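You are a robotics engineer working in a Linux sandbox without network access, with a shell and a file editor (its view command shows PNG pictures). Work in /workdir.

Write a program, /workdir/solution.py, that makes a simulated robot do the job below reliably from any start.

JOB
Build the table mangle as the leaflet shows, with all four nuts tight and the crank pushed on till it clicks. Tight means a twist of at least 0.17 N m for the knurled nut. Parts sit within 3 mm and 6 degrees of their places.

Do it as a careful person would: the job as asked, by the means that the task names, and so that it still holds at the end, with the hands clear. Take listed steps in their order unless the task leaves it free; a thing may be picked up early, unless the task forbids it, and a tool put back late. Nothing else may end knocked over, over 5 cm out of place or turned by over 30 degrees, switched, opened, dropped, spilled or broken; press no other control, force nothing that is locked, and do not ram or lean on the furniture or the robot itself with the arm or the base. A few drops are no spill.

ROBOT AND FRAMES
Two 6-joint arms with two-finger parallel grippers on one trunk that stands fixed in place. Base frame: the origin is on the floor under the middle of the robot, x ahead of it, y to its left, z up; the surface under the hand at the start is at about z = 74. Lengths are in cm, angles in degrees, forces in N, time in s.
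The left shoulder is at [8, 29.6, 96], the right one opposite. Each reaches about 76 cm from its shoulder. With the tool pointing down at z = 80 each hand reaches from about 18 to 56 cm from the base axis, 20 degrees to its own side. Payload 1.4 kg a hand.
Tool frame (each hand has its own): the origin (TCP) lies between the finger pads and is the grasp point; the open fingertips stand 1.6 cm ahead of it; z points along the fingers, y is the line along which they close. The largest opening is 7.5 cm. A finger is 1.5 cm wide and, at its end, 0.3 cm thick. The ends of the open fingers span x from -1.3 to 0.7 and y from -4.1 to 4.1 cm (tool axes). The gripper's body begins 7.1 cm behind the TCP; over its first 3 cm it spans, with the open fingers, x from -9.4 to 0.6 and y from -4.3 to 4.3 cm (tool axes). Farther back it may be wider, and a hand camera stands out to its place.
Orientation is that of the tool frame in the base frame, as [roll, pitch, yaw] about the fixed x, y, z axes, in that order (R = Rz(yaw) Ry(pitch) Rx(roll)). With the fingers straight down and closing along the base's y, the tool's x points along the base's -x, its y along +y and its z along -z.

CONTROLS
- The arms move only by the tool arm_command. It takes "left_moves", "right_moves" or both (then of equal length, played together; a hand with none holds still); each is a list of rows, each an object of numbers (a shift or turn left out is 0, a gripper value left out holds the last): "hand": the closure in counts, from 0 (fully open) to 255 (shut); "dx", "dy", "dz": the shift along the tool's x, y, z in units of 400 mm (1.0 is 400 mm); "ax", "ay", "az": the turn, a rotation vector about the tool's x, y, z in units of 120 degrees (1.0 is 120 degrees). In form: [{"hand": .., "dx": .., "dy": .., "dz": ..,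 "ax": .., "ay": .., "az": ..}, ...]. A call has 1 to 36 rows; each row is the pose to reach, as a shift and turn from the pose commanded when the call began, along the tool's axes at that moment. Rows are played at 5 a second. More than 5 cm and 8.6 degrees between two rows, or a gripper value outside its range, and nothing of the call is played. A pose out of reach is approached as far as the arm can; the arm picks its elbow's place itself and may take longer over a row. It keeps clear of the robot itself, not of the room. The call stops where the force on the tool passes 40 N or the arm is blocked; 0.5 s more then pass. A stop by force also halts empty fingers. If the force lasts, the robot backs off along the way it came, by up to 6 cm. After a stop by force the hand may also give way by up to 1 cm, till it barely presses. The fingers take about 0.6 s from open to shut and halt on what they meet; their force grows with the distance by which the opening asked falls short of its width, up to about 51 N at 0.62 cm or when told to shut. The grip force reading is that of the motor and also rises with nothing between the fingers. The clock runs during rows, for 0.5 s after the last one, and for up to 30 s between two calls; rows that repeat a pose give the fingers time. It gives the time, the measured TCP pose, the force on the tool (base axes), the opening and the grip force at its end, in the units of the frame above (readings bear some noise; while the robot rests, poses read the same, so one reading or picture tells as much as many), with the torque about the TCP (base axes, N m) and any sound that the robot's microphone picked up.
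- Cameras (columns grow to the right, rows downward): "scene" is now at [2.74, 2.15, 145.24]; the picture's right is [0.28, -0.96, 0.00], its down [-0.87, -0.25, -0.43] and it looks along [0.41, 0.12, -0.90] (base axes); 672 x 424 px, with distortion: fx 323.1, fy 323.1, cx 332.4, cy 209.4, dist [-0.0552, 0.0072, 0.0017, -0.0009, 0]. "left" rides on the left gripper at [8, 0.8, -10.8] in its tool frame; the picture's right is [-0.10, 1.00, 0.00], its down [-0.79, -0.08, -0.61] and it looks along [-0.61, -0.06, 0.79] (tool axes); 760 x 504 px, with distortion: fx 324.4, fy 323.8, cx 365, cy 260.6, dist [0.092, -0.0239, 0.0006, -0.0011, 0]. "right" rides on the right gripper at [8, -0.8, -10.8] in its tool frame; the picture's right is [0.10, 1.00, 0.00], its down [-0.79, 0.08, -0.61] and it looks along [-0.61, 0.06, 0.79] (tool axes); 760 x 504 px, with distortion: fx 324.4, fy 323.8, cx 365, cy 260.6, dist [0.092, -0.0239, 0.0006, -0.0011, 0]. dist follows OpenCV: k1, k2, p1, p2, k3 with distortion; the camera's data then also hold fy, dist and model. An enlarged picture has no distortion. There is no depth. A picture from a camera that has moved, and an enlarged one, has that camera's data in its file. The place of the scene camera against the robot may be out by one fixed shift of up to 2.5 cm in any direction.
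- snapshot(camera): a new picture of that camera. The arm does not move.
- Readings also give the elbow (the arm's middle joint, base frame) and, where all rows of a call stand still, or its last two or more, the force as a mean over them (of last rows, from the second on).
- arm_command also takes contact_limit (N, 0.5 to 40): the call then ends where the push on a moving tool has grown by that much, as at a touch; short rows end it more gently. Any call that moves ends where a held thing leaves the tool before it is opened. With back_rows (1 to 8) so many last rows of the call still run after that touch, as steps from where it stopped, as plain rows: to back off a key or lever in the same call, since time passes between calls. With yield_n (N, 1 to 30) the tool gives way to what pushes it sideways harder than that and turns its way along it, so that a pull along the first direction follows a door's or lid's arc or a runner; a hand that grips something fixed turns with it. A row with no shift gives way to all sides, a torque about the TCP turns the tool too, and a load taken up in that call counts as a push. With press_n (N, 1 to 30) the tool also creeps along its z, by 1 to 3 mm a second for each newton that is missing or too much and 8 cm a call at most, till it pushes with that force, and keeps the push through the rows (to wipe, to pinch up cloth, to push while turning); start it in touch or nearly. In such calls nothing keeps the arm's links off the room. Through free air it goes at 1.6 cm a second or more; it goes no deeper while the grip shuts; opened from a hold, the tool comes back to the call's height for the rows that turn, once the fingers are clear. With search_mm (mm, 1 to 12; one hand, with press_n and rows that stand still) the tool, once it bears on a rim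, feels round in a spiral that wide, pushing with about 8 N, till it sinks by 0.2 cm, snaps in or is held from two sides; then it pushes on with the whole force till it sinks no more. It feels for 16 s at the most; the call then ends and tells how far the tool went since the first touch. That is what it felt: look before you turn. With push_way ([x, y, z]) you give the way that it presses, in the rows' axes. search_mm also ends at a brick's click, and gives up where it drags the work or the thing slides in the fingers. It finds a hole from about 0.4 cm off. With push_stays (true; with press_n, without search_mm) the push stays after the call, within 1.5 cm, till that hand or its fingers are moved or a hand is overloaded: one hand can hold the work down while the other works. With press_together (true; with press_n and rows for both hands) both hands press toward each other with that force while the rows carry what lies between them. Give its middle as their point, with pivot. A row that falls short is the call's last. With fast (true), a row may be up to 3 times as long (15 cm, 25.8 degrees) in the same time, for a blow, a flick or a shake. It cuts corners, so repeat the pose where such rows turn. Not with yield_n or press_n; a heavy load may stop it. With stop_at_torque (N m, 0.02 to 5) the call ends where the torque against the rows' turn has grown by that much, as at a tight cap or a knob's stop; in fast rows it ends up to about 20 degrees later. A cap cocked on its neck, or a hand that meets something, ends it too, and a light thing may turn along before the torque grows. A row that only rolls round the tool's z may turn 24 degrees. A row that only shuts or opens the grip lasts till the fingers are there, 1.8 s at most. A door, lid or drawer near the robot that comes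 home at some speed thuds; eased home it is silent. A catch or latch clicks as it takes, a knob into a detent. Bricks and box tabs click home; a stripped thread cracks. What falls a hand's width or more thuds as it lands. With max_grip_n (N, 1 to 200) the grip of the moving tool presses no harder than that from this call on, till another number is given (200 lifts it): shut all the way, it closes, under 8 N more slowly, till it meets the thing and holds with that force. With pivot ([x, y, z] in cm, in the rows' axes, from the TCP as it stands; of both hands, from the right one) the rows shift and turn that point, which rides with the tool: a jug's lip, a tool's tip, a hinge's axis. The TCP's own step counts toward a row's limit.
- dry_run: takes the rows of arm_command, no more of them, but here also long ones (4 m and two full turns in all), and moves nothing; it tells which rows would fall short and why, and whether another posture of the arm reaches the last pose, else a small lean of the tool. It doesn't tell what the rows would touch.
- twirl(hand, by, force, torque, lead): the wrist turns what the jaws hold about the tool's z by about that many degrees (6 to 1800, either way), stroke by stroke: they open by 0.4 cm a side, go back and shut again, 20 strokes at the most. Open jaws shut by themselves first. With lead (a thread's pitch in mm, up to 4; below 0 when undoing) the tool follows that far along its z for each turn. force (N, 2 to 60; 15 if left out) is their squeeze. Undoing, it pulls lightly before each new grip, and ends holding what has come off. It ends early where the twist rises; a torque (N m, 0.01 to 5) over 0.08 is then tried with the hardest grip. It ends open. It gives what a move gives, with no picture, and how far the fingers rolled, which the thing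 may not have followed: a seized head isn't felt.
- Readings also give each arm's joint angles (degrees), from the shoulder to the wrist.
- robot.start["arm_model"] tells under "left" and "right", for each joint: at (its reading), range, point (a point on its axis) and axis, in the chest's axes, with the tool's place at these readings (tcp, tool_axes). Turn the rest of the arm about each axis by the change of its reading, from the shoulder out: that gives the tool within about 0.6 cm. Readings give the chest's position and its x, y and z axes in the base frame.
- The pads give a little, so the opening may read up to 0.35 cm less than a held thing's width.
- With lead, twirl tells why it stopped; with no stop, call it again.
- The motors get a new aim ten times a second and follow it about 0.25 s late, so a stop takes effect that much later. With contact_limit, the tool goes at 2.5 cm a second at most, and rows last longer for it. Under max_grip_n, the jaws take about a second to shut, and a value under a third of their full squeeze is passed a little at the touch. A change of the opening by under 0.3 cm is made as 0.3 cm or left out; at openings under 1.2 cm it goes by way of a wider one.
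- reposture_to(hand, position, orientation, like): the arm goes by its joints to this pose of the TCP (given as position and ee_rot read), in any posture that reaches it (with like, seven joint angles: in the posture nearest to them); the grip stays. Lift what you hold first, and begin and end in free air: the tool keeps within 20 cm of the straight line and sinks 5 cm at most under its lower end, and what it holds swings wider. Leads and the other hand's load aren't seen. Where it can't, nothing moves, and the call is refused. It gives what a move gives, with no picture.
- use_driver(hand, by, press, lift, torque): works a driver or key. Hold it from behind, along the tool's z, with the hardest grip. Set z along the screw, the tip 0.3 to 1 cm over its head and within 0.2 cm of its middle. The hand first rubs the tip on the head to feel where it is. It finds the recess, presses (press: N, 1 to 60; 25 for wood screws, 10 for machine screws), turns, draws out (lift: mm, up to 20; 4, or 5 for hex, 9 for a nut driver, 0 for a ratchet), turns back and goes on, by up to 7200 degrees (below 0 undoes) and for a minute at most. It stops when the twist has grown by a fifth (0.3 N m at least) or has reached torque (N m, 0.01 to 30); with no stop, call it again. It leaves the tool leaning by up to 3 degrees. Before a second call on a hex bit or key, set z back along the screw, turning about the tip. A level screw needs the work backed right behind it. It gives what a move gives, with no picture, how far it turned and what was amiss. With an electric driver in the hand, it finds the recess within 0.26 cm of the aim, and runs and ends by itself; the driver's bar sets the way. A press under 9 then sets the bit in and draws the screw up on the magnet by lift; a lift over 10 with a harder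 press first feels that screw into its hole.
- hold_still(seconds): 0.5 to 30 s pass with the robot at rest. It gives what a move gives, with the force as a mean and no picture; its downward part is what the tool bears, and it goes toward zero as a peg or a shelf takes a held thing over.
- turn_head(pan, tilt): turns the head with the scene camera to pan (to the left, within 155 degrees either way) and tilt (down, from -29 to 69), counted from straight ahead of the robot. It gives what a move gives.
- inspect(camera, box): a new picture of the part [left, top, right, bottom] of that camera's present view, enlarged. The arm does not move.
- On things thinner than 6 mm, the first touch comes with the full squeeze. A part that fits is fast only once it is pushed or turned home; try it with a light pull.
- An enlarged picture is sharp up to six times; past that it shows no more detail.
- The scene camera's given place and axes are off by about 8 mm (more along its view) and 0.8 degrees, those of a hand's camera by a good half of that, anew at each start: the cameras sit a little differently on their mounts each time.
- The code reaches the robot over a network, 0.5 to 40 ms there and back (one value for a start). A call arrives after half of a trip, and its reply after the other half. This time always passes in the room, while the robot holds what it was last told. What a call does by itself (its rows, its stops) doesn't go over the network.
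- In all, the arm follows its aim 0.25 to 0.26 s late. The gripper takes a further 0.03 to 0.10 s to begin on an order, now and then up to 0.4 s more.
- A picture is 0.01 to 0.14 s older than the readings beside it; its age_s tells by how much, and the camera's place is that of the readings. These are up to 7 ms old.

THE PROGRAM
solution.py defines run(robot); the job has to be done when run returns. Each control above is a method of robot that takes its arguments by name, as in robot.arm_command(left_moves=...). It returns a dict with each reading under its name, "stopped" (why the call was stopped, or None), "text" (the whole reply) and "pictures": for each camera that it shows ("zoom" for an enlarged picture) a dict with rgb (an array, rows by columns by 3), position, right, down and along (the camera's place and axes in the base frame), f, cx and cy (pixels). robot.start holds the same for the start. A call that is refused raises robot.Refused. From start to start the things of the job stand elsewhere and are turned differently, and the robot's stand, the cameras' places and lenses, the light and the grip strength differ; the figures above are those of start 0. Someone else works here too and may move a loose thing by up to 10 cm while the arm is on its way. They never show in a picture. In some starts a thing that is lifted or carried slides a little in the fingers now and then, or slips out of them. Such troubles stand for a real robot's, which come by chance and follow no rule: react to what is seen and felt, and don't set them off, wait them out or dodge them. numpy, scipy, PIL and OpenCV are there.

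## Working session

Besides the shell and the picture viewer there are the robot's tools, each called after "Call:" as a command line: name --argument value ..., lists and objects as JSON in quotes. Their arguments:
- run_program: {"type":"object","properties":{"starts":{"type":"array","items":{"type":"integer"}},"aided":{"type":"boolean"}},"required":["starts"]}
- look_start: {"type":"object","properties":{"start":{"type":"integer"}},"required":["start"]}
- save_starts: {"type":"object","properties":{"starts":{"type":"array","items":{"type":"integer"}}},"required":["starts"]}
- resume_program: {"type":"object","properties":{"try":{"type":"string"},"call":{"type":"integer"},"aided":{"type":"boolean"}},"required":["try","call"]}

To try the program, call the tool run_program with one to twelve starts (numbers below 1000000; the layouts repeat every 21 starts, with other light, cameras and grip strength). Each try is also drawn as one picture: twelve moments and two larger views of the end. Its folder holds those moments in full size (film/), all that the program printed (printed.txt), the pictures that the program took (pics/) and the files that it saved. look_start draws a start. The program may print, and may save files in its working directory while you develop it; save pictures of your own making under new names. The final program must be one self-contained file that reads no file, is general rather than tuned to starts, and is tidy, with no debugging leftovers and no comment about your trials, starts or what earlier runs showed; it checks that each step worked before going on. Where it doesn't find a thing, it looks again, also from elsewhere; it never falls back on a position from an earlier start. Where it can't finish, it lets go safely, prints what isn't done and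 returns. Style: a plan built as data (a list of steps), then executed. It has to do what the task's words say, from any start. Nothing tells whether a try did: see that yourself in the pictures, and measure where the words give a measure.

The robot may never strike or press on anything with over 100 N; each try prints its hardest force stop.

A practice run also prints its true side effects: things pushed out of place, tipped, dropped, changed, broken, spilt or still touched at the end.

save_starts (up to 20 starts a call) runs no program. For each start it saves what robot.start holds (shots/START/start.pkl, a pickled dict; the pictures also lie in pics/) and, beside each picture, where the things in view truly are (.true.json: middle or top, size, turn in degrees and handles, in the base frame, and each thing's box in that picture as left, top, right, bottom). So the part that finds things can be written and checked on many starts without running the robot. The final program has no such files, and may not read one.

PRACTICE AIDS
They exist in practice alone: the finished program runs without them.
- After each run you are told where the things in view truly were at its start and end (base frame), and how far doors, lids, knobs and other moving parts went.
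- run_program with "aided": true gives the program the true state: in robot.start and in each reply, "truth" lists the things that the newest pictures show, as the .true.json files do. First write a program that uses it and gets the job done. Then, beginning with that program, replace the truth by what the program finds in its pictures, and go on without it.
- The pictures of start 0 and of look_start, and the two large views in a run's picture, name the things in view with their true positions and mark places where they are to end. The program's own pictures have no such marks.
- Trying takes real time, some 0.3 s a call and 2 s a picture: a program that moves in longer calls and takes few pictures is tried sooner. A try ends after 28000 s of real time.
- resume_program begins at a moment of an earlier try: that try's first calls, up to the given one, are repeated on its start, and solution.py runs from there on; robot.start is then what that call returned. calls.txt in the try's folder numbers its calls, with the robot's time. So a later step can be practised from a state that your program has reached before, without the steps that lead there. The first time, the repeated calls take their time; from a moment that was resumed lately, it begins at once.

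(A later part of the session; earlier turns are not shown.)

View /workdir/pics/m.png

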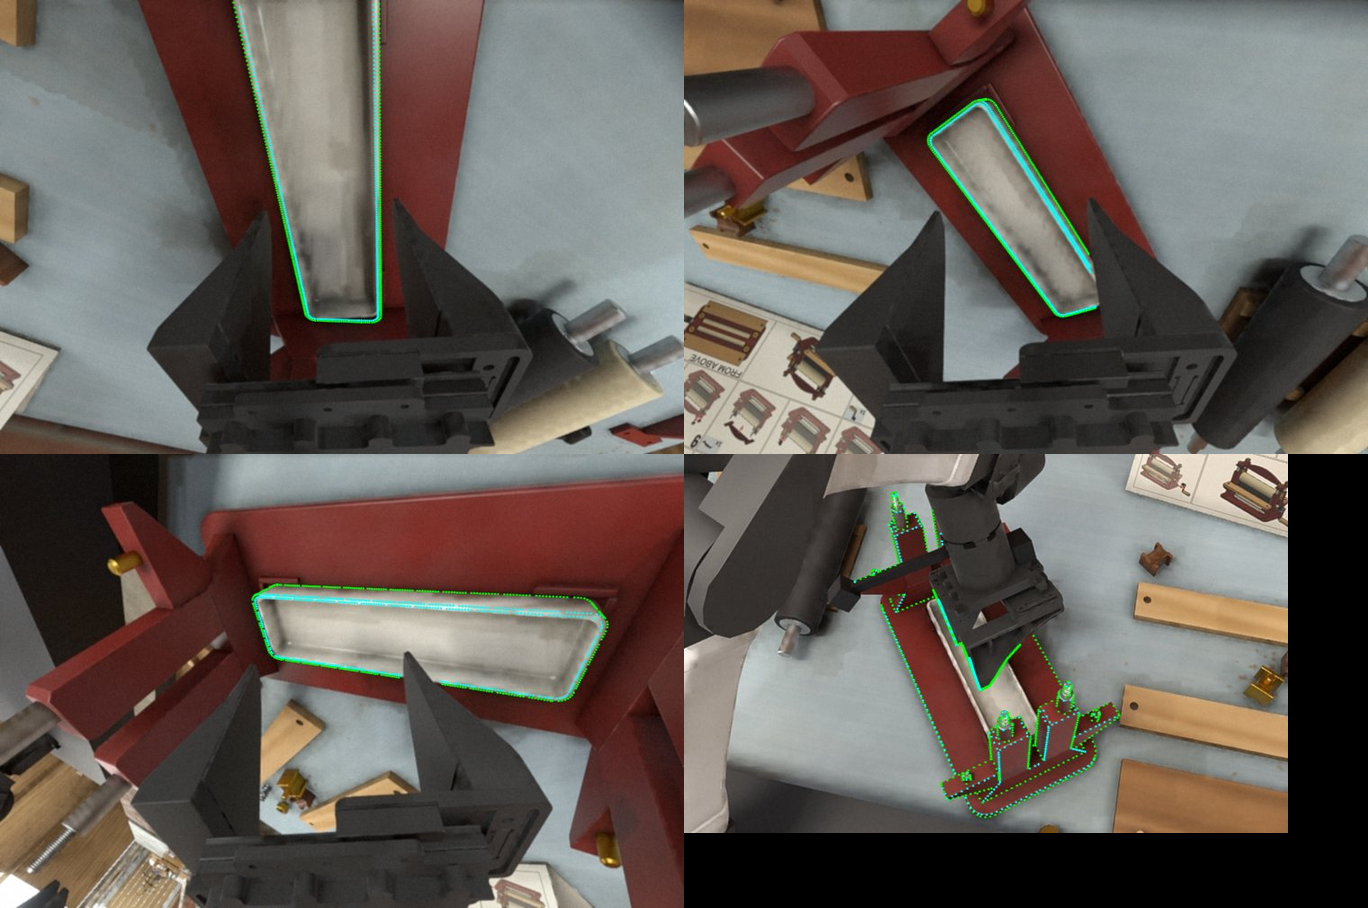

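```bash
cd /workdir/dev; ls; wc -l geo.py kin.py parts.py space.py arm.py see.py find.py look.py shop.py move.py job.py; cat job.py
```

```text
__pycache__
a1.pkl
a1.py
a2.py
a3.pkl
a3.py
a4.py
arm.py
build.py
c1.py
d1.py
d10.py
d2.py
d3.py
d4.py
d5.py
d6.py
d7.py
d8.py
d9.py
dbg.py
devtools.py
e1.py
e10.py
e11.py
e12.py
e13.py
e2.py
e3.py
e4.py
e5.py
e6.py
e7.py
e8.py
e9.py
ed.py
find.py
frame0.pkl
g1.py
g2.pkl
g2.py
geo.py
h1.py
job.py
k0.py
k1.py
kin.py
lib0.py
look.py
m1.py
m2.py
maps.py
mont.py
move.py
old
p1.py
p2.py
p3.py
p4.py
parts.py
parts0.py
q1.py
q10.py
q11.py
q12.py
q13.py
q14.py
q2.py
q3.py
q4.py
q5.py
q6.py
q7.py
q8.py
q9.py
s1.py
s2.py
s3.py
s4.py
s5.py
s6.py
see.py
shop.py
sight.pkl
space.py
t1.py
t10.py
t2.py
t3.py
t4.py
t5.py
t6.py
t7.py
t8.py
t9.py
u1.py
u2.py
u3.py
u4.py
u5.py
u6.py
u7.py
u8.py
v1.py
v10.py
v11.py
v12.py
v2.py
v3.py
v4.py
v5.py
v6.py
v7.py
v8.py
v9.py
   517 geo.py
   106 kin.py
   188 parts.py
   109 space.py
   369 arm.py
   298 see.py
   138 find.py
   238 look.py
   340 shop.py
   440 move.py
   571 job.py
  3314 total
from move import *
from contextlib import suppress

# ---------------------------------------------------------------- the plan

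class Step:
    """Something to do with a part: its place in the frame, the way that it comes from, and how far out along it it enters.

    A part is let go at one of its release lengths, with the fingers opened by spare, in any of its free turns.
    It goes in straight, unless it has a path: motions, each with a level force."""

    def __init__(self, action, kind, place, entry, way=UP, releases=(0.,), spare=1., path=(), turns=(np.eye(4),),
                 leeway=(0.6, 0.5, 5.)):
        self.action, self.kind, self.place, self.entry, self.way = action, kind, place, entry, np.array(way, float)
        self.releases, self.spare, self.path, self.turns, self.leeway = releases, spare, path, turns, leeway

    def home(self, place):
        """The part's right place, in the turn that is nearest to some pose."""
        if len(self.turns) > 1:
            return self.place @ turn_x(heading(place[1:3, 1]))
        return self.kind.nearest(self.place, place)

    def seats(self, place):
        """The poses in which a part may have come to sit: anywhere on its way in, beside its pin, or canted if it is large."""
        home, shape = self.home(place), self.kind.shape
        lengths = np.arange(-THREAD * (self.kind is NUT), self.entry + 0.5, 0.3)
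        seats = [shift(*self.way * length) @ home @ turn for length in lengths for turn in self.turns]
        if self.kind in PINNED:
            seats += [shift(x, y) @ seats[0] for x, y in np.vstack([circle(1.1, n=12), circle(1.6, n=16)])]
        if not self.kind.small and len(self.turns) == 1:
            seats += [raised(home, length / 2) @ turn(sign * math.degrees(length / 2 / half)) for length in lengths[1:] for sign in (1, -1)
                      for turn, half in ((turn_y, shape.hi[0]), (turn_x, shape.hi[1])) if length < 0.4 * half]
        return seats

    def misfit(self, place):
        """How far a pose stands out along the way in, lies beside it, and is tilted."""
        home = self.home(place)
        shifts = apply(place, self.kind.shape.corners) - apply(home, self.kind.shape.corners)
        return (shifts @ self.way).max(), np.linalg.norm(np.cross(shifts.mean(0), self.way)), gap(place, home)[1]


ENDS = (CHEEK, -CHEEK)
STUDS = [(x, y) for x in ENDS for y in (STUD, -STUD)]
DRIVE_AXIS, TOP_AXIS, NUT_SEAT, THREAD = 8.2, 13.15, 20.12, 0.6
CRANK_PLACE, HUB_END, HANDLE, HANDLE_RADIUS = shift(15.1, 0, DRIVE_AXIS), (2.92, 0, 0), (6.5, 0, -5.7), 1.45
SHAFT_TIP, HUB_TIP, FLOAT = 14.4, 18.25, 0.18
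# The pan goes between its ribs with one corner first, is pushed against the end rib, then against the side rib, and laid flat.
PAN_CORNER = shift(10, -2.75, BASE_TOP)
ROCKING = [(PAN_CORNER @ shift(x, y, z) @ turn_y(pitch) @ turn_x(roll) @ inv(PAN_CORNER), force) for x, y, z, pitch, roll, *force in
           [(-0.55, 0.65, 0.85, 4, 10.5, 0, 0), (-0.55, 0.65, -0.15, 4, 10.5, 0, 0), (0, 0.65, -0.2, 3.5, 10.5, 3.5, 0),
            (0, 0.65, 0.22, 3, 10.5, 3.5, 0), (0, 0.65, 0.05, 0, 10.5, 3.5, 0), (0, 0, -0.05, 0, 10, 2.5, -4), (0, 0, 0.27, 0, 9, 2.5, -4),
            (0, 0, 0.12, 0, 0, 2.5, -4), (0, 0, -0.2, 0, 0, 1, -2), (0, 0, -0.2, 0, 0, 0, 0)]]
PLAN = [Step('set_up', FRAME, np.eye(4), 0.),
        Step('fit', PAN, shift(z=BASE_TOP), 0.56, path=ROCKING, leeway=(0.26, 0.3, 3.5)),
        *[Step('fit', WOOD, shift(x, 0, SLOT_FLOOR), 10.65, releases=(7., 7.7, 8.4, 9.1)) for x in ENDS],
        Step('fit', DRIVE_ROLLER, shift(z=DRIVE_AXIS), 8.85),
        Step('fit', TOP_ROLLER, shift(z=TOP_AXIS), 3.9),
        Step('turn', FRAME, np.eye(4), 0.),
        *[Step('fit', BRASS, shift(x, 0, 13.5), 2.75, releases=(0.8, 1.4)) for x in ENDS],
        *[Step('fit', SPRING, shift(x, 0, 16.5), 1.2, spare=0.8, leeway=(0.7, 0.6, 10.)) for x in ENDS],
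        Step('fit', RAIL, shift(z=SPACER_TOP), 2.1),
        *[step for x, y in STUDS for step in (Step('fit', NUT, shift(x, y, NUT_SEAT + THREAD), 0.7, releases=(0.1,), leeway=(0.55, 0.3, 8.)),
                                              Step('tighten', NUT, shift(x, y, NUT_SEAT), THREAD, spare=1.1))],
        *[Step('fit', BOARD, shift(0, y, BRACKET_TOP), 1.5, releases=(0., 0.7), spare=0.7, leeway=(0.45, 0.5, 5.))
          for y in (BOARD_PEG, -BOARD_PEG)],
        Step('fit', CRANK, CRANK_PLACE, 2.1, way=(1, 0, 0), releases=(0.5,), turns=ABOUT_X, leeway=(1.7, 0.5, 8.)),
        Step('click', CRANK, CRANK_PLACE, 2.1, way=(1, 0, 0), turns=ABOUT_X),
        Step('centre', DRIVE_ROLLER, shift(z=DRIVE_AXIS), 0.),
        Step('hang', CRANK, CRANK_PLACE, 0.)]
PRESSED, PINNED = (WOOD, BRASS, DRIVE_ROLLER, TOP_ROLLER, RAIL, BOARD), (SPRING, NUT)
HOVER, BRINK, PECK, WIGGLE, POKE_RUN_UP, UNFIT = 1.2, 0.35, 0.14, 1.2, 4., 30.
PECKS = [[(0, 0)], [(0, 0), (-1, 0), (1, 0), (-2, 0), (2, 0)], [(0, -1), (0, 1), (-3, 0), (3, 0)], [(-1, -1), (1, 1), (-1, 1), (1, -1)],
         [(-4, 0), (4, 0), (0, -2), (0, 2)]]
PITCH, LEAST_STROKE, LONGEST_STROKE = 0.1, 60., 112.5
RUNNING_GRIP, SEATING_TWIST, TIGHT_TWIST, LEAST_TWIST = 25., 0.18, 0.36, 0.28


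def step_for(kind):
    """The first step that deals with a part of some kind."""
    return next(step for step in PLAN if step.kind is kind)


# ---------------------------------------------------------------- fitting the parts

class Fitter(Mover):
    """Fits parts into the frame."""

    def gauge(self, arm, first):
        """Measures the frame and the held part in the same pictures."""
        thing = arm.held
        thing.T = arm.T @ arm.in_hand
        views = [self.pictured(arm, thing, 2.5)] + ([arm.look()] if thing.kind.small else [])
        if not any(self.see_held(arm, views, slide) for slide in (0.12, 0.5, 1.2)[first:]):
            raise Trouble(f'the {thing.kind.name} is not to be made out in the fingers')
        side = self.side_view(thing)
        if self.see_frame(views, 0.4 if first else 0.12, side, arm) < 0.25:
            raise Astray('the frame is not where it was')
        if first and side and not thing.kind.small:
            self.see_held(arm, views + side, 0.4)
            self.see_frame(views, 0.12, side, arm)

    def on_way(self, arm, step, place, length):
        """The pose of the tool with its part some length out from its place."""
        return self.frame.T @ shift(*step.way * length) @ place @ inv(arm.in_hand)

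    def length_out(self, arm, step, place):
        return step.way @ (inv(self.frame.T) @ arm.T @ arm.in_hand - place)[:3, 3]

    def approach(self, arm, step, place):
        """Carries the held part to where its way in begins, far enough out for the errors of the map."""
        lengths = step.entry + HOVER + np.arange(0, 6.1, 0.75)
        q, room = arm.joints(np.array([self.on_way(arm, step, place, length) for length in lengths]))
        relief, load = self.relief(), apply(arm.in_hand, step.kind.skin)
        clear = np.mean([arm.free(q, relief, arm.opening, margin, load, shy=False) for margin in (0., 0.3, 0.6, 1.2)], 0)
        self.go(arm, self.on_way(arm, step, place, lengths[np.argmax(np.minimum(1, clear + lengths / 100) * (room > 4))]))

    def align(self, arm, step, place, release):
        """Brings the held part to the brink of its way in, till the pictures ask for no more change."""
        length, first = max(step.entry + HOVER, self.length_out(arm, step, place)), None
        for _ in range(6):
            before = self.on_way(arm, step, place, length)
            if first:
                self.set_frame(first[0])
                arm.in_hand = first[1]
            self.gauge(arm, not first)
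            distance, angle = gap(before @ arm.in_hand, self.on_way(arm, step, place, length) @ arm.in_hand)
            change = distance + math.radians(angle) * step.kind.shape.radius
            trace('align', step.kind.name, length, change, untwist(inv(self.frame.T @ place) @ arm.held.T) * UNITS, 'sag', arm.sag * UNITS)  #DEV
            if not first:
                self.check_room(arm, step, place, release)
            elif change < 0.15:
                break
            if change > 0.6:
                arm.reach(self.on_way(arm, step, place, length), 0.5)
            if not first and length < step.entry + HOVER + 1.6:
                first = self.frame.T, arm.in_hand
            length = step.entry + (BRINK if first else HOVER)
            arm.reach(self.on_way(arm, step, place, length), 0.3 if first else 0.8)

    def lower(self, arm, step, place, release):
        """Takes the held part along its way to where it is let go. Returns whether it got there."""
        if step.path:
            for motion, force in step.path:
                if arm.push(self.frame.T @ motion @ place @ inv(twist(arm.sag) @ arm.in_hand), self.frame.T[:3, :2] @ force):
                    return False
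                trace('rock', untwist(inv(self.frame.T @ step.place) @ arm.T @ arm.in_hand @ inv(place) @ step.place) * UNITS, np.array(arm['wrist_force']) @ self.frame.T[:3, :3])  #DEV
            trace('rocked', untwist(inv(self.frame.T @ place) @ arm.T @ arm.in_hand) * UNITS, np.array(arm['wrist_force']))  #DEV
            return self.length_out(arm, step, place) < 0.6
        length, end = step.entry + BRINK, release - 0.12
        while length > end:
            length = max(end, length - (0.9 if length > step.entry - 1 or length < 2 else 2.))
            arm.feel(self.on_way(arm, step, place, length), 0.2 if length > step.entry - 1 else 0.4, 22.)
            trace('lower', length, untwist(inv(self.frame.T @ place) @ arm.T @ arm.in_hand) * UNITS, np.array(arm['wrist_force']))  #DEV
            if self.length_out(arm, step, place) > length + 0.25 and not self.is_in(arm, step, place, release):
                return False
        return True

    def is_in(self, arm, step, place, release):
        """Whether the held part is at the end of its way, as far as the arm's readings tell."""
        return self.length_out(arm, step, place) < release + min(0.5, (step.entry - release) / 2)

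    def check_room(self, arm, step, place, release):
        """Raises Trouble if the hand would meet the frame on the way in, as the part lies in the fingers."""
        motions = [shift(*step.way * length) for length in np.arange(release, step.entry + 1, 0.7)] + [motion for motion, _ in step.path]
        room = min(FRAME.shape.distance(apply(motion @ place @ inv(arm.in_hand), hand(arm.opening)[2])).min() for motion in motions)
        trace('room', room)  #DEV
        if room < 0:
            raise Trouble(f'the {step.kind.name} lies badly in the fingers')

    def insert(self, arm, step, place, release):
        """Puts the held part in; where it catches, draws it back and tries a little to one side."""
        self.approach(arm, step, place)
        for pecks in PECKS:
            self.check_grip(arm)
            self.align(arm, step, place, release)
            sideways = unit(np.cross(step.way, (arm.held.centre - (arm.T @ arm.mount)[:3, 3]) @ self.frame.T[:3, :3]))
            for a, b in [(0, 0)] if step.path else pecks:
                aim = shift(*PECK * (a * np.cross(sideways, step.way) + b * sideways)) @ place
                if a or b:
                    arm.reach(self.on_way(arm, step, aim, step.entry + BRINK), 0.3)
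                if self.lower(arm, step, aim, release):
                    with suppress(Trouble):
                        self.gauge(arm, False)
                    trace('in?', untwist(inv(self.frame.T @ place) @ arm.T @ arm.in_hand) * UNITS)  #DEV
                    if self.is_in(arm, step, place, release):
                        return
                arm.reach(self.on_way(arm, step, aim, step.entry + HOVER), 0.6)
        raise Trouble(f'the {step.kind.name} does not go in')

    def try_pin(self, arm, step):
        """Makes sure that a held nut or spring sits round its pin: it does not follow the hand to either side."""
        aim, start, gone = arm.aim, arm.T, 0.
        for side in (1, -1):
            arm.move([aim @ shift(y=side * WIGGLE)] * 2, 0.6)
            gone = max(gone, abs((inv(start) @ arm.T)[1, 3]))
            trace('wiggle', step.kind.name, untwist(inv(start) @ arm.T) * UNITS, np.array(arm['wrist_force']))  #DEV
        arm.move([aim] * 2, 0.6)
        if gone > 0.7 * WIGGLE:
            raise Trouble(f'the {step.kind.name} has missed its pin')

    def try_stud(self, arm, step, place):
        """Makes sure that a held nut bears on the thread of its stud."""
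        arm.glide([raised(arm.aim, -0.65)] * 2, 0.2, contact_limit=16.)
        trace('stud', self.length_out(arm, step, place), np.array(arm['wrist_force']))  #DEV
        if self.length_out(arm, step, place) < -0.45:
            raise Trouble('the nut has missed its stud')
        arm.move(arm.T @ inv(twist(arm.sag)))

    def see_fitted(self, arm, thing, step):
        """Measures where a part has come to sit. Returns the score of the fit and the pose in the frame's coordinates."""
        views = [arm.look()] + ([self.pictured(arm, thing, 2.)] if thing.kind.small else [])
        side = self.side_view(thing)
        if self.see_frame(views, 0.3, side, arm, thing) < 0.25:
            raise Astray('the frame is not where it was')
        starts, turning = list(self.frame.T @ step.seats(thing.place)), len(step.turns) > 1
        hold = stiffness(0.2, (10. if turning else 2., 2., 2.))
        score, T, _ = best_fit(views + side, thing.shape, starts, hold, 0.3 if turning else 0.1, self.cover(thing), 6, 0.04)
        if score < 0.4 and not thing.kind.small and not turning:
            starts = [self.frame.T @ shift(x, y, z) @ step.home(thing.place) @ turn_z(yaw) @ turn_x(roll) for x in (-0.7, 0, 0.7)
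                      for y in np.arange(-3, 3.1, 0.6) for z in (0.4, step.entry) for yaw in (-5, 0, 5) for roll in (-7, 0, 7)]
            score, T, _ = best_fit(views + side, thing.shape, starts, stiffness(0.6, 5.), 0.3, self.cover(thing), 8, 0.04)
        trace('fitted', thing.kind.name, score, untwist(inv(self.frame.T @ step.home(inv(self.frame.T) @ T)) @ T) * UNITS, view=views[-1], items=[(thing.shape, T)])  #DEV
< truncated lines 351-414 >
...y < gone + 0.1), off @ way
            if arm.clicked != clicked or force > most or gone > depth - 0.05 or np.linalg.norm(np.cross(off, way)) > 1.2:
                break
            if arm.push(self.frame.T @ shift(*way * min(gone + 0.25, depth)) @ T, force * direction):
                break
        arm.push(arm.T, 0 * UP)
        arm.move(self.frame.T @ shift(*-way * POKE_RUN_UP) @ T, 1.)
        arm.settle()

    def adjust(self, measure, leeway, most):
        """Pokes at the assembly till a measure, which gives the spot, the way and the distance to go, is within some leeway."""
        extra, last = 0., None
        for _ in range(5):
            spot, way, distance = measure()
            if distance < leeway:
                return
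            extra, last = extra + 0.15 if last is not None and last @ way > 0 else 0., way
            self.poke(spot, way, most, distance + extra)
        raise Trouble('a part does not stay where it is pushed')

    def crank_cost(self):
        """How hard it will be to fit the crank, press it home and let it hang, as the frame stands."""
        step, relief = step_for(CRANK), self.relief(*[t for t in self.of_kind(*PARTS) if t not in self.assembly])
        costs = [UNFIT, self.poke_for(apply(CRANK_PLACE, HUB_END), -step.way, relief)[0],
                 min(10, self.poke_for((-SHAFT_TIP, 0, DRIVE_AXIS), step.way, relief)[0] / 2)]
        with suppress(NoGrip):
            costs[0] = cheapest(list(self.stations(step, relief)))[0].costs.min()
        clear = self.relief(*self.of_kind(*PARTS)).clear(apply(self.frame.T @ CRANK_PLACE @ np.array(ABOUT_X), CRANK.skin), 0.5, 0)
        trace('crank end', level(self.frame.T), np.array(costs), clear.mean())  #DEV
        return min(UNFIT, sum(costs) + 3 * (not clear.all()) + UNFIT * (not clear[0]))

    def set_up(self, step):
        """Puts the frame within reach, and lets its x point to the end at which the crank is better fitted."""
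        self.place_frame()
        rollers, poses, costs = self.find(DRIVE_ROLLER), self.frame.T @ HALF_TURN, []
        for T in poses:
            self.set_frame(T)
            cost = UNFIT
            with suppress(NoGrip):
                cost = self.legs_for(rollers, list(self.stations(step_for(DRIVE_ROLLER), self.relief(*self.of_kind(*PARTS[1:])))))[3]
            costs.append(min(cost, UNFIT) + self.crank_cost())
            trace('roller end', cost, costs[-1])  #DEV
        self.set_frame(poses[np.argmin(costs)])

    def turn(self, step):
        """Moves the frame again if the crank is out of reach; with the rollers off their cradle there is more room."""
        if self.crank_cost() >= UNFIT:
            self.place_frame()

    def click(self, step):
        """Presses the crank home."""
        crank = self.fitted_before(step)
        if not self.left.clicked:
            self.poke(apply(crank.place, HUB_END), -step.way, 30.)
        self.verify(None, crank, PLAN[PLAN.index(step) - 1])
        if not self.left.clicked:
            raise Trouble('the crank does not click')

    def crank_swing(self):
        """Where, which way and how far the crank's handle has to be pushed to hang straight down."""
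        step = step_for(CRANK)
        crank = self.fitted(step)
        score, place = self.see_fitted(self.look_at(crank), crank, step)
        if score < 0.35:
            raise Trouble('the crank is not to be made out')
        self.assign(crank, place)
        angle = heading(place[1:3, 1])
        way = turn_x(angle - np.clip(angle, -30, 30) / 2)[:3, 1] * -np.sign(angle)
        trace('swing', angle)  #DEV
        return apply(place, HANDLE) - HANDLE_RADIUS * way, way, math.radians(min(30, abs(angle))) * -HANDLE[2]

    def hang(self, step):
        """Turns the crank till it hangs straight down."""
        self.adjust(self.crank_swing, 0.4, 12.)

    def end_float(self):
        """Where, which way and how far the roller that has slid most along its axis has to be pushed back."""
        steps, floats = [step_for(DRIVE_ROLLER), step_for(TOP_ROLLER)], []
        tips = np.vstack([apply(self.frame.T @ step.place, ring(circle(0.6), 0, -SHAFT_TIP - 0.3)[::3]) for step in steps])
        arm = self.visit(tips, 16, 24) or self.left
        views = [arm.look(tips, 3.), arm.look()]
        if self.see_frame(views, 0.4, self.side_view(), arm) < 0.25:
            raise Astray('the frame is not where it was')
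        for step in steps:
            starts = [self.frame.T @ shift(x) @ step.place for x in np.arange(-0.45, 0.46, 0.15)]
            score, T, _ = best_fit(views[:1], SHAFT_END, starts, stiffness((0.3, 0.05, 0.05), 0.1), 0.06, self.cover(self.fitted(step)), 4, 0.035)
            trace('float', score, (inv(self.frame.T) @ T)[:3, 3], view=views[0], items=[(SHAFT_END, T)])  #DEV
            if score < 0.35:
                raise Trouble(f'the end of the {step.kind.name} is not to be made out')
            floats.append((inv(self.frame.T) @ T)[0, 3])
        k = int(abs(floats[0]) < FLOAT)
        tip = -SHAFT_TIP if floats[k] < 0 else (HUB_TIP, SHAFT_TIP)[k]
        return apply(steps[k].place, (tip + floats[k], 0, 0)), np.array([-np.sign(floats[k]), 0, 0]), abs(floats[k])

    def centre(self, step):
        """Pushes the rollers back to the middle, from where the push on the crank has slid them."""
        self.adjust(self.end_float, FLOAT, 20.)

    def stations(self, step, relief):
        """The poses at which the part of a step may be let go, each with its release length."""
        stations, F = {}, self.frame.T
        for k, release in enumerate(step.releases):
            motions = [shift(*step.way * length) for length in np.linspace(0, step.entry + HOVER - release, 4)]
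            motions += [raised(motion, 0.8) for motion, _ in step.path]
            if step.action == 'tighten':
                motions += [shift(z=length) @ step.place @ turn_z(-angle) @ inv(step.place)
                            for length in (0, step.entry) for angle in np.linspace(0, LEAST_STROKE, 3)]
            for turn in step.turns:
                T = F @ shift(*step.way * release) @ step.place @ turn
                stations[Station(step.kind, T, self.arms, relief, F @ motions @ inv(F), step.spare, k)] = release
        return stations

    def find(self, kind, place=None):
        """The loose things of some kind; what is missing is looked for first.

        If none is on the table, the next try looks whether one has dropped into some place of the frame."""
        self.take_stock([kind])
        loose = [t for t in self.of_kind(kind) if t.place is None]
        if not loose:
            self.seen[:], self.ghosts = False, []
            if place is not None and self.last_place is not None:
                self.things.append(Thing(kind, None))
                self.assign(self.things[-1], place)
            raise Trouble(f'no {kind.name} is to be seen')
        return [t for t in loose if self.in_frame(t)] or loose

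    def fit(self, step):
        """Fetches a part, puts it in its place, lets go and checks how it sits."""
        arm, thing = None, self.fitted(step)
        if thing is None:
            things = self.find(step.kind, step.place)
            stations = self.stations(step, self.relief(*things))
            arm, station, T = self.fetch(things, list(stations))
            thing, place = arm.held, shift(*-step.way * stations[station]) @ inv(self.frame.T) @ T
            self.left.clicked = self.right.clicked = False
            self.insert(arm, step, place, stations[station])
            if step.kind in PINNED:
                self.try_pin(arm, step)
            if step.kind is NUT:
                self.try_stud(arm, step, place)
            arm.open(arm.width + step.spare)
            arm.held = None
            self.assign(thing, place)
            arm.withdraw(raised(arm.aim, 3))
        self.verify(arm, thing, step)

    def fitted(self, step):
        """The part that has been put in the place of a step, or None."""
        placed = [t for t in self.of_kind(step.kind) if t.place is not None]
        return next((t for t in placed if np.linalg.norm((t.place - step.place)[:2, 3]) < 2.5), None)

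    def fitted_before(self, step):
        """The part that the step before has fitted; that step is done again if the part has come loose."""
        if self.fitted(step) is None:
            self.fit(PLAN[PLAN.index(step) - 1])
        return self.fitted(step)

    def stroke_angles(self, arm, step, place, relief):
        """The angles about its stud through which a nut can be turned in one stroke."""
        angles = np.arange(-LONGEST_STROKE, LONGEST_STROKE + 1, 7.5)
        q, room = arm.joints(np.array([[self.on_way(arm, step, place @ turn_z(-a), length) for a in angles] for length in (0, step.entry)]))
        ok = ((room > 4) & arm.free(q, relief, arm.width + step.spare, shy=False)).all(0)
        ok |= (angles >= 0) & (angles <= LEAST_STROKE)
        stretch = np.cumsum(~ok)
        angles = angles[ok & (stretch == stretch[len(angles) // 2])]
        return angles[np.abs(angles - np.median(angles) - 1) <= LONGEST_STROKE / 2 + 3.7]

    def see_nut(self, arm, nut, step, length, careful=False):
        """Measures how far a nut on its stud stands over its seat."""
        views = [self.pictured(arm, nut, 3.5)]
        side = self.side_view(nut) if careful else []
        self.see_frame(views + [arm.look()] if careful else views, 0.3 if careful else 0.1, side, arm)
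        views += side
        starts = [self.frame.T @ shift(z=length + dz) @ step.place for dz in np.arange(-0.6, 0.61, 0.2)]
        score, T, _ = best_fit(views, nut.shape, starts, stiffness((0.005, 0.005, 0.3), 0.2), 0.07, self.cover(nut), 3, 0.035)
        length = (inv(self.frame.T @ step.place) @ T)[2, 3]
        trace('nut', score, length, view=views[0], items=[(nut.shape, T)])  #DEV
        if score < 0.4:
            arm.withdraw(raised(arm.aim, 3))
            self.verify(None, nut, PLAN[PLAN.index(step) - 1])
            raise Trouble('the nut is not to be made out on its stud')
        self.assign(nut, shift(z=max(length, 0)) @ step.place)
        return length

    def try_twist(self, arm, poses):
        """Turns a nut by small steps with the hardest grip till it resists as a tight one. Returns the greatest twist."""
        arm.close()
        twists = []
        for T in between(poses[0], poses[4], 1., 2.5):
            arm.move([T] * 2)
            twists.append(arm['torque'][2])
            if twists[-1] > TIGHT_TWIST or len(twists) > 3 and max(twists) < SEATING_TWIST:
                break
        trace('twists', np.array(twists))  #DEV
        return np.mean(sorted(twists)[-2:])

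    def tighten(self, step):
        """Runs a nut down its stud stroke by stroke, and turns it tight."""
        nut = self.fitted_before(step)
        relief = self.relief(nut)
        station, k, turn, g = cheapest(list(self.stations(step, relief)))
        arm, place = self.arms[k], step.place @ NUT.turns[turn]
        arm.in_hand, arm.width = inv(NUT.grips[g]), NUT.widths[g]
        angles, opening = self.stroke_angles(arm, step, place, relief), arm.width + step.spare
        self.go(arm, self.on_way(arm, step, place, step.entry + HOVER + 0.6), opening)
        length = self.see_nut(arm, nut, step, (nut.place - step.place)[2, 3], True)
        arm.reach(self.on_way(arm, step, place, length))
        arm.sweep_through([self.on_way(arm, step, place @ turn_z(-a), length) for a in angles[angles <= 0][::-1]])
        seated, advance = False, PITCH * np.ptp(angles) / 360
        for count in range(int(2 * THREAD / advance)):
            if count % 5 == 0 or seated:
                length = self.see_nut(arm, nut, step, length)
            poses = [self.on_way(arm, step, place @ turn_z(-a), max(0, length) - 0.04) for a in angles]
            if gap(arm.aim, poses[0])[0] > 0.08:
                arm.move(poses[0])
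            if (seated or length < -0.12) and self.try_twist(arm, poses) > LEAST_TWIST and length < 0.22:
                arm.move(arm.T)
                arm.open(opening)
                arm.withdraw(raised(arm.aim, 3))
                return
            now = int(np.argmin([gap(T, arm.aim)[1] for T in poses]))
            seated = arm.sweep_through(poses[now:], 255, max_grip_n=RUNNING_GRIP, stop_at_torque=SEATING_TWIST)
            trace('stroke', length, untwist(inv(poses[-1]) @ arm.T) * UNITS, np.array(arm['wrist_force']), arm['torque'][2], arm['width'])  #DEV
            now = int(np.argmin([gap(T, arm.aim)[1] for T in poses]))
            arm.sweep_through(poses[now::-1], closure_for(opening))
            length -= advance
        raise Trouble('the nut does not come tight')

    def recover(self, trouble):
        """Gets the hands clear and empty after a trouble."""
        for arm in self.arms:
            if arm.held:
                with suppress(Trouble):
                    self.check_grip(arm)
            arm.back_off(self.relief())
            if arm.held:
                arm.shunned.append(arm.destination)
                self.put_down(arm)
        if isinstance(trouble, Astray):
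            self.refind_frame()
            self.follow_frame(self.look_at(self.frame), 1.5)

    def persist(self, action, *arguments, tries=24):
        """Does something, and begins it again after each trouble."""
        last = None
        for _ in range(tries):
            try:
                if last:
                    self.recover(last)
                return action(*arguments)
            except Exception as trouble:
                trace('TROUBLE', trouble if isinstance(trouble, Trouble) else traceback.format_exc())  #DEV
                last = trouble
        raise Trouble(last)

    def prepare(self):
        """Maps the table, and learns the errors of the arms and their cameras."""
        self.persist(self.map_table, tries=3)
        for arm, count in zip(self.arms, (9, 7)):
            arm.find_mount()
            self.persist(self.calibrate, arm, count, tries=3)
            self.persist(self.park, arm)
        self.persist(self.survey)
        self.persist(self.sweep, PARTS)

    def clear_hands(self):
        """Lets go of everything safely, and takes the hands away from the work."""
        with suppress(Trouble):
            self.persist(self.recover, None, tries=3)
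        for arm in self.arms:
            with suppress(Trouble):
                self.persist(self.park, arm, 60, tries=3)


def run(robot):
    fitter, steps = Fitter(robot), list(PLAN)
    try:
        fitter.prepare()
        while steps:
            fitter.persist(getattr(fitter, steps[0].action), steps[0])
            steps.pop(0)
    except Trouble as trouble:
        print(f'Gave up: {trouble}. Not done: ' + ', '.join(f'{step.action} ({step.kind.name})' for step in steps) + '.')
    else:
        print('The mangle is built.')
    fitter.clear_hands()
```

```bash
cd /workdir/dev; sed -n '/def see_fitted/,/def adjust/p' job.py; grep -n "pan" parts.py; sed -n '/def pan_shape/,/^def /p' parts.py
```

```text
    def see_fitted(self, arm, thing, step):
        """Measures where a part has come to sit. Returns the score of the fit and the pose in the frame's coordinates."""
        views = [arm.look()] + ([self.pictured(arm, thing, 2.)] if thing.kind.small else [])
        side = self.side_view(thing)
        if self.see_frame(views, 0.3, side, arm, thing) < 0.25:
            raise Astray('the frame is not where it was')
        starts, turning = list(self.frame.T @ step.seats(thing.place)), len(step.turns) > 1
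        hold = stiffness(0.2, (10. if turning else 2., 2., 2.))
        score, T, _ = best_fit(views + side, thing.shape, starts, hold, 0.3 if turning else 0.1, self.cover(thing), 6, 0.04)
        if score < 0.4 and not thing.kind.small and not turning:
            starts = [self.frame.T @ shift(x, y, z) @ step.home(thing.place) @ turn_z(yaw) @ turn_x(roll) for x in (-0.7, 0, 0.7)
                      for y in np.arange(-3, 3.1, 0.6) for z in (0.4, step.entry) for yaw in (-5, 0, 5) for roll in (-7, 0, 7)]
            score, T, _ = best_fit(views + side, thing.shape, starts, stiffness(0.6, 5.), 0.3, self.cover(thing), 8, 0.04)
        trace('fitted', thing.kind.name, score, untwist(inv(self.frame.T @ step.home(inv(self.frame.T) @ T)) @ T) * UNITS, view=views[-1], items=[(thing.shape, T)])  #DEV
        return score, inv(self.frame.T) @ T

    def assign(self, thing, place):
        thing.place, thing.T = place, self.frame.T @ place

    def look_at(self, thing):
        """Brings a hand's camera to where it has a good view of a fitted part. Returns the arm."""
        return self.visit(apply(thing.T, thing.kind.skin[::1 + len(thing.kind.skin) // 20]), 16, 26) or self.left

    def verify(self, arm, thing, step):
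        """Checks that a part sits in its place, and presses it down if it has stuck on its way there.

        Otherwise the part counts as loose again, and Trouble is raised."""
        misfits = []
        for attempt in range(3):
            arm = arm if arm and not attempt else self.look_at(thing)
            score, place = self.see_fitted(arm, thing, step)
            trace('verify', score, step.misfit(place))  #DEV
            misfits += [step.misfit(place)] * bool(score > 0.4)
            if score > 0.4 and np.less([misfits[-1], np.median(misfits, 0)], step.leeway).all():
                self.assign(thing, place if thing.kind is CRANK else step.home(place))
                return
            if attempt == 1 and score > 0.4 and thing.kind in PRESSED:
                self.assign(thing, place)
                top = np.r_[apply(place, thing.shape.centre)[:2], apply(place, thing.shape.corners)[:, 2].max()]
                with suppress(NoGrip):
                    self.poke(top, -step.way, 7.)
                    misfits.clear()
        thing.place, thing.T = None, self.frame.T @ place
        if score < 0.4:
            self.lose(thing, arm)
        raise Trouble(f'the {thing.kind.name} does not sit in its place')

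    def poke_for(self, spot, way, relief, n=12000):
        """The cost, the arm and the tool's pose that suit best to press on a spot with the shut fingertips.

        The spot, the way of the push and the pose are given in the frame's coordinates."""
        F, options = self.frame.T, []
        pointing = unit(way + 0.7 * self.rng.normal(size=(n, 3)))
        poses = fingertip_poses(np.array(spot), pointing[pointing @ way > 0], self.rng)
        for arm in self.arms:
            T = poses[arm.joints(F @ poses)[1] > 6][:500]
            q, room = arm.joints(np.array([F @ shift(*-way * length) @ T for length in np.linspace(0.8, POKE_RUN_UP, 3)]))
            ok = (room.min(0) > 4) & arm.free(q, relief, 0, 0.3, shy=False).all(0)
            give = np.abs(arm.strain(F @ T[ok], F[:3, :3] @ way * 25)).max(-1, initial=0)
            cost = give / 5 + 0.2 * np.maximum(0, 6 + give - room[:, ok].min(0)) + 2 * (1 - T[ok, :3, 2] @ way)
            options += [(c, arm, U) for c, U in zip(cost, T[ok])]
        return min(options, key=lambda o: o[0], default=(np.inf, None, None))

    def poke(self, spot, way, most, depth=2.):
        """Presses on a spot of the assembly harder and harder, till something clicks or the fingertips have gone some depth."""
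        cost, arm, T = self.poke_for(spot, way, self.relief())
        if arm is None:
            raise NoGrip('no hand gets to where it has to press')
        trace('poke', arm.side, cost, T[:3, 2], T[:3, 0], depth)  #DEV
        self.go(arm, self.frame.T @ shift(*-way * POKE_RUN_UP) @ T, 0.)
        self.see_frame([arm.look()], 0.5)
        arm.reach(self.frame.T @ shift(*-way) @ T)
        direction, clicked, force, gone = self.frame.T[:3, :3] @ way, arm.clicked, 0., -1.
        arm.feel(self.frame.T @ T)
        for _ in range(30):
            off = (inv(self.frame.T) @ arm.T - T)[:3, 3]
            trace('poked', force, -direction @ arm['wrist_force'], off, gap(self.frame.T @ T, arm.T)[1], arm.clicked)  #DEV
            force, gone = force + 2.5 * (off @ way < gone + 0.1), off @ way
            if arm.clicked != clicked or force > most or gone > depth - 0.05 or np.linalg.norm(np.cross(off, way)) > 1.2:
                break
            if arm.push(self.frame.T @ shift(*way * min(gone + 0.25, depth)) @ T, force * direction):
                break
        arm.push(arm.T, 0 * UP)
        arm.move(self.frame.T @ shift(*-way * POKE_RUN_UP) @ T, 1.)
        arm.settle()

    def adjust(self, measure, leeway, most):
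58:def pan_shape():
140:PAN = Kind('drip pan', 1, pan_shape(), 'white', HALF_TURN,
def pan_shape():
    wall = Solid(section(rounded(9.8, 2.55, 0.75), 2, 0), section(rounded(10, 2.75, 0.75), 2, 2))
    return Shape([wall], [ring(rounded(9.8, 2.55, 0.55), 2, 2)], spacing=0.15, doubt=0.2)


def nut_shape():
```

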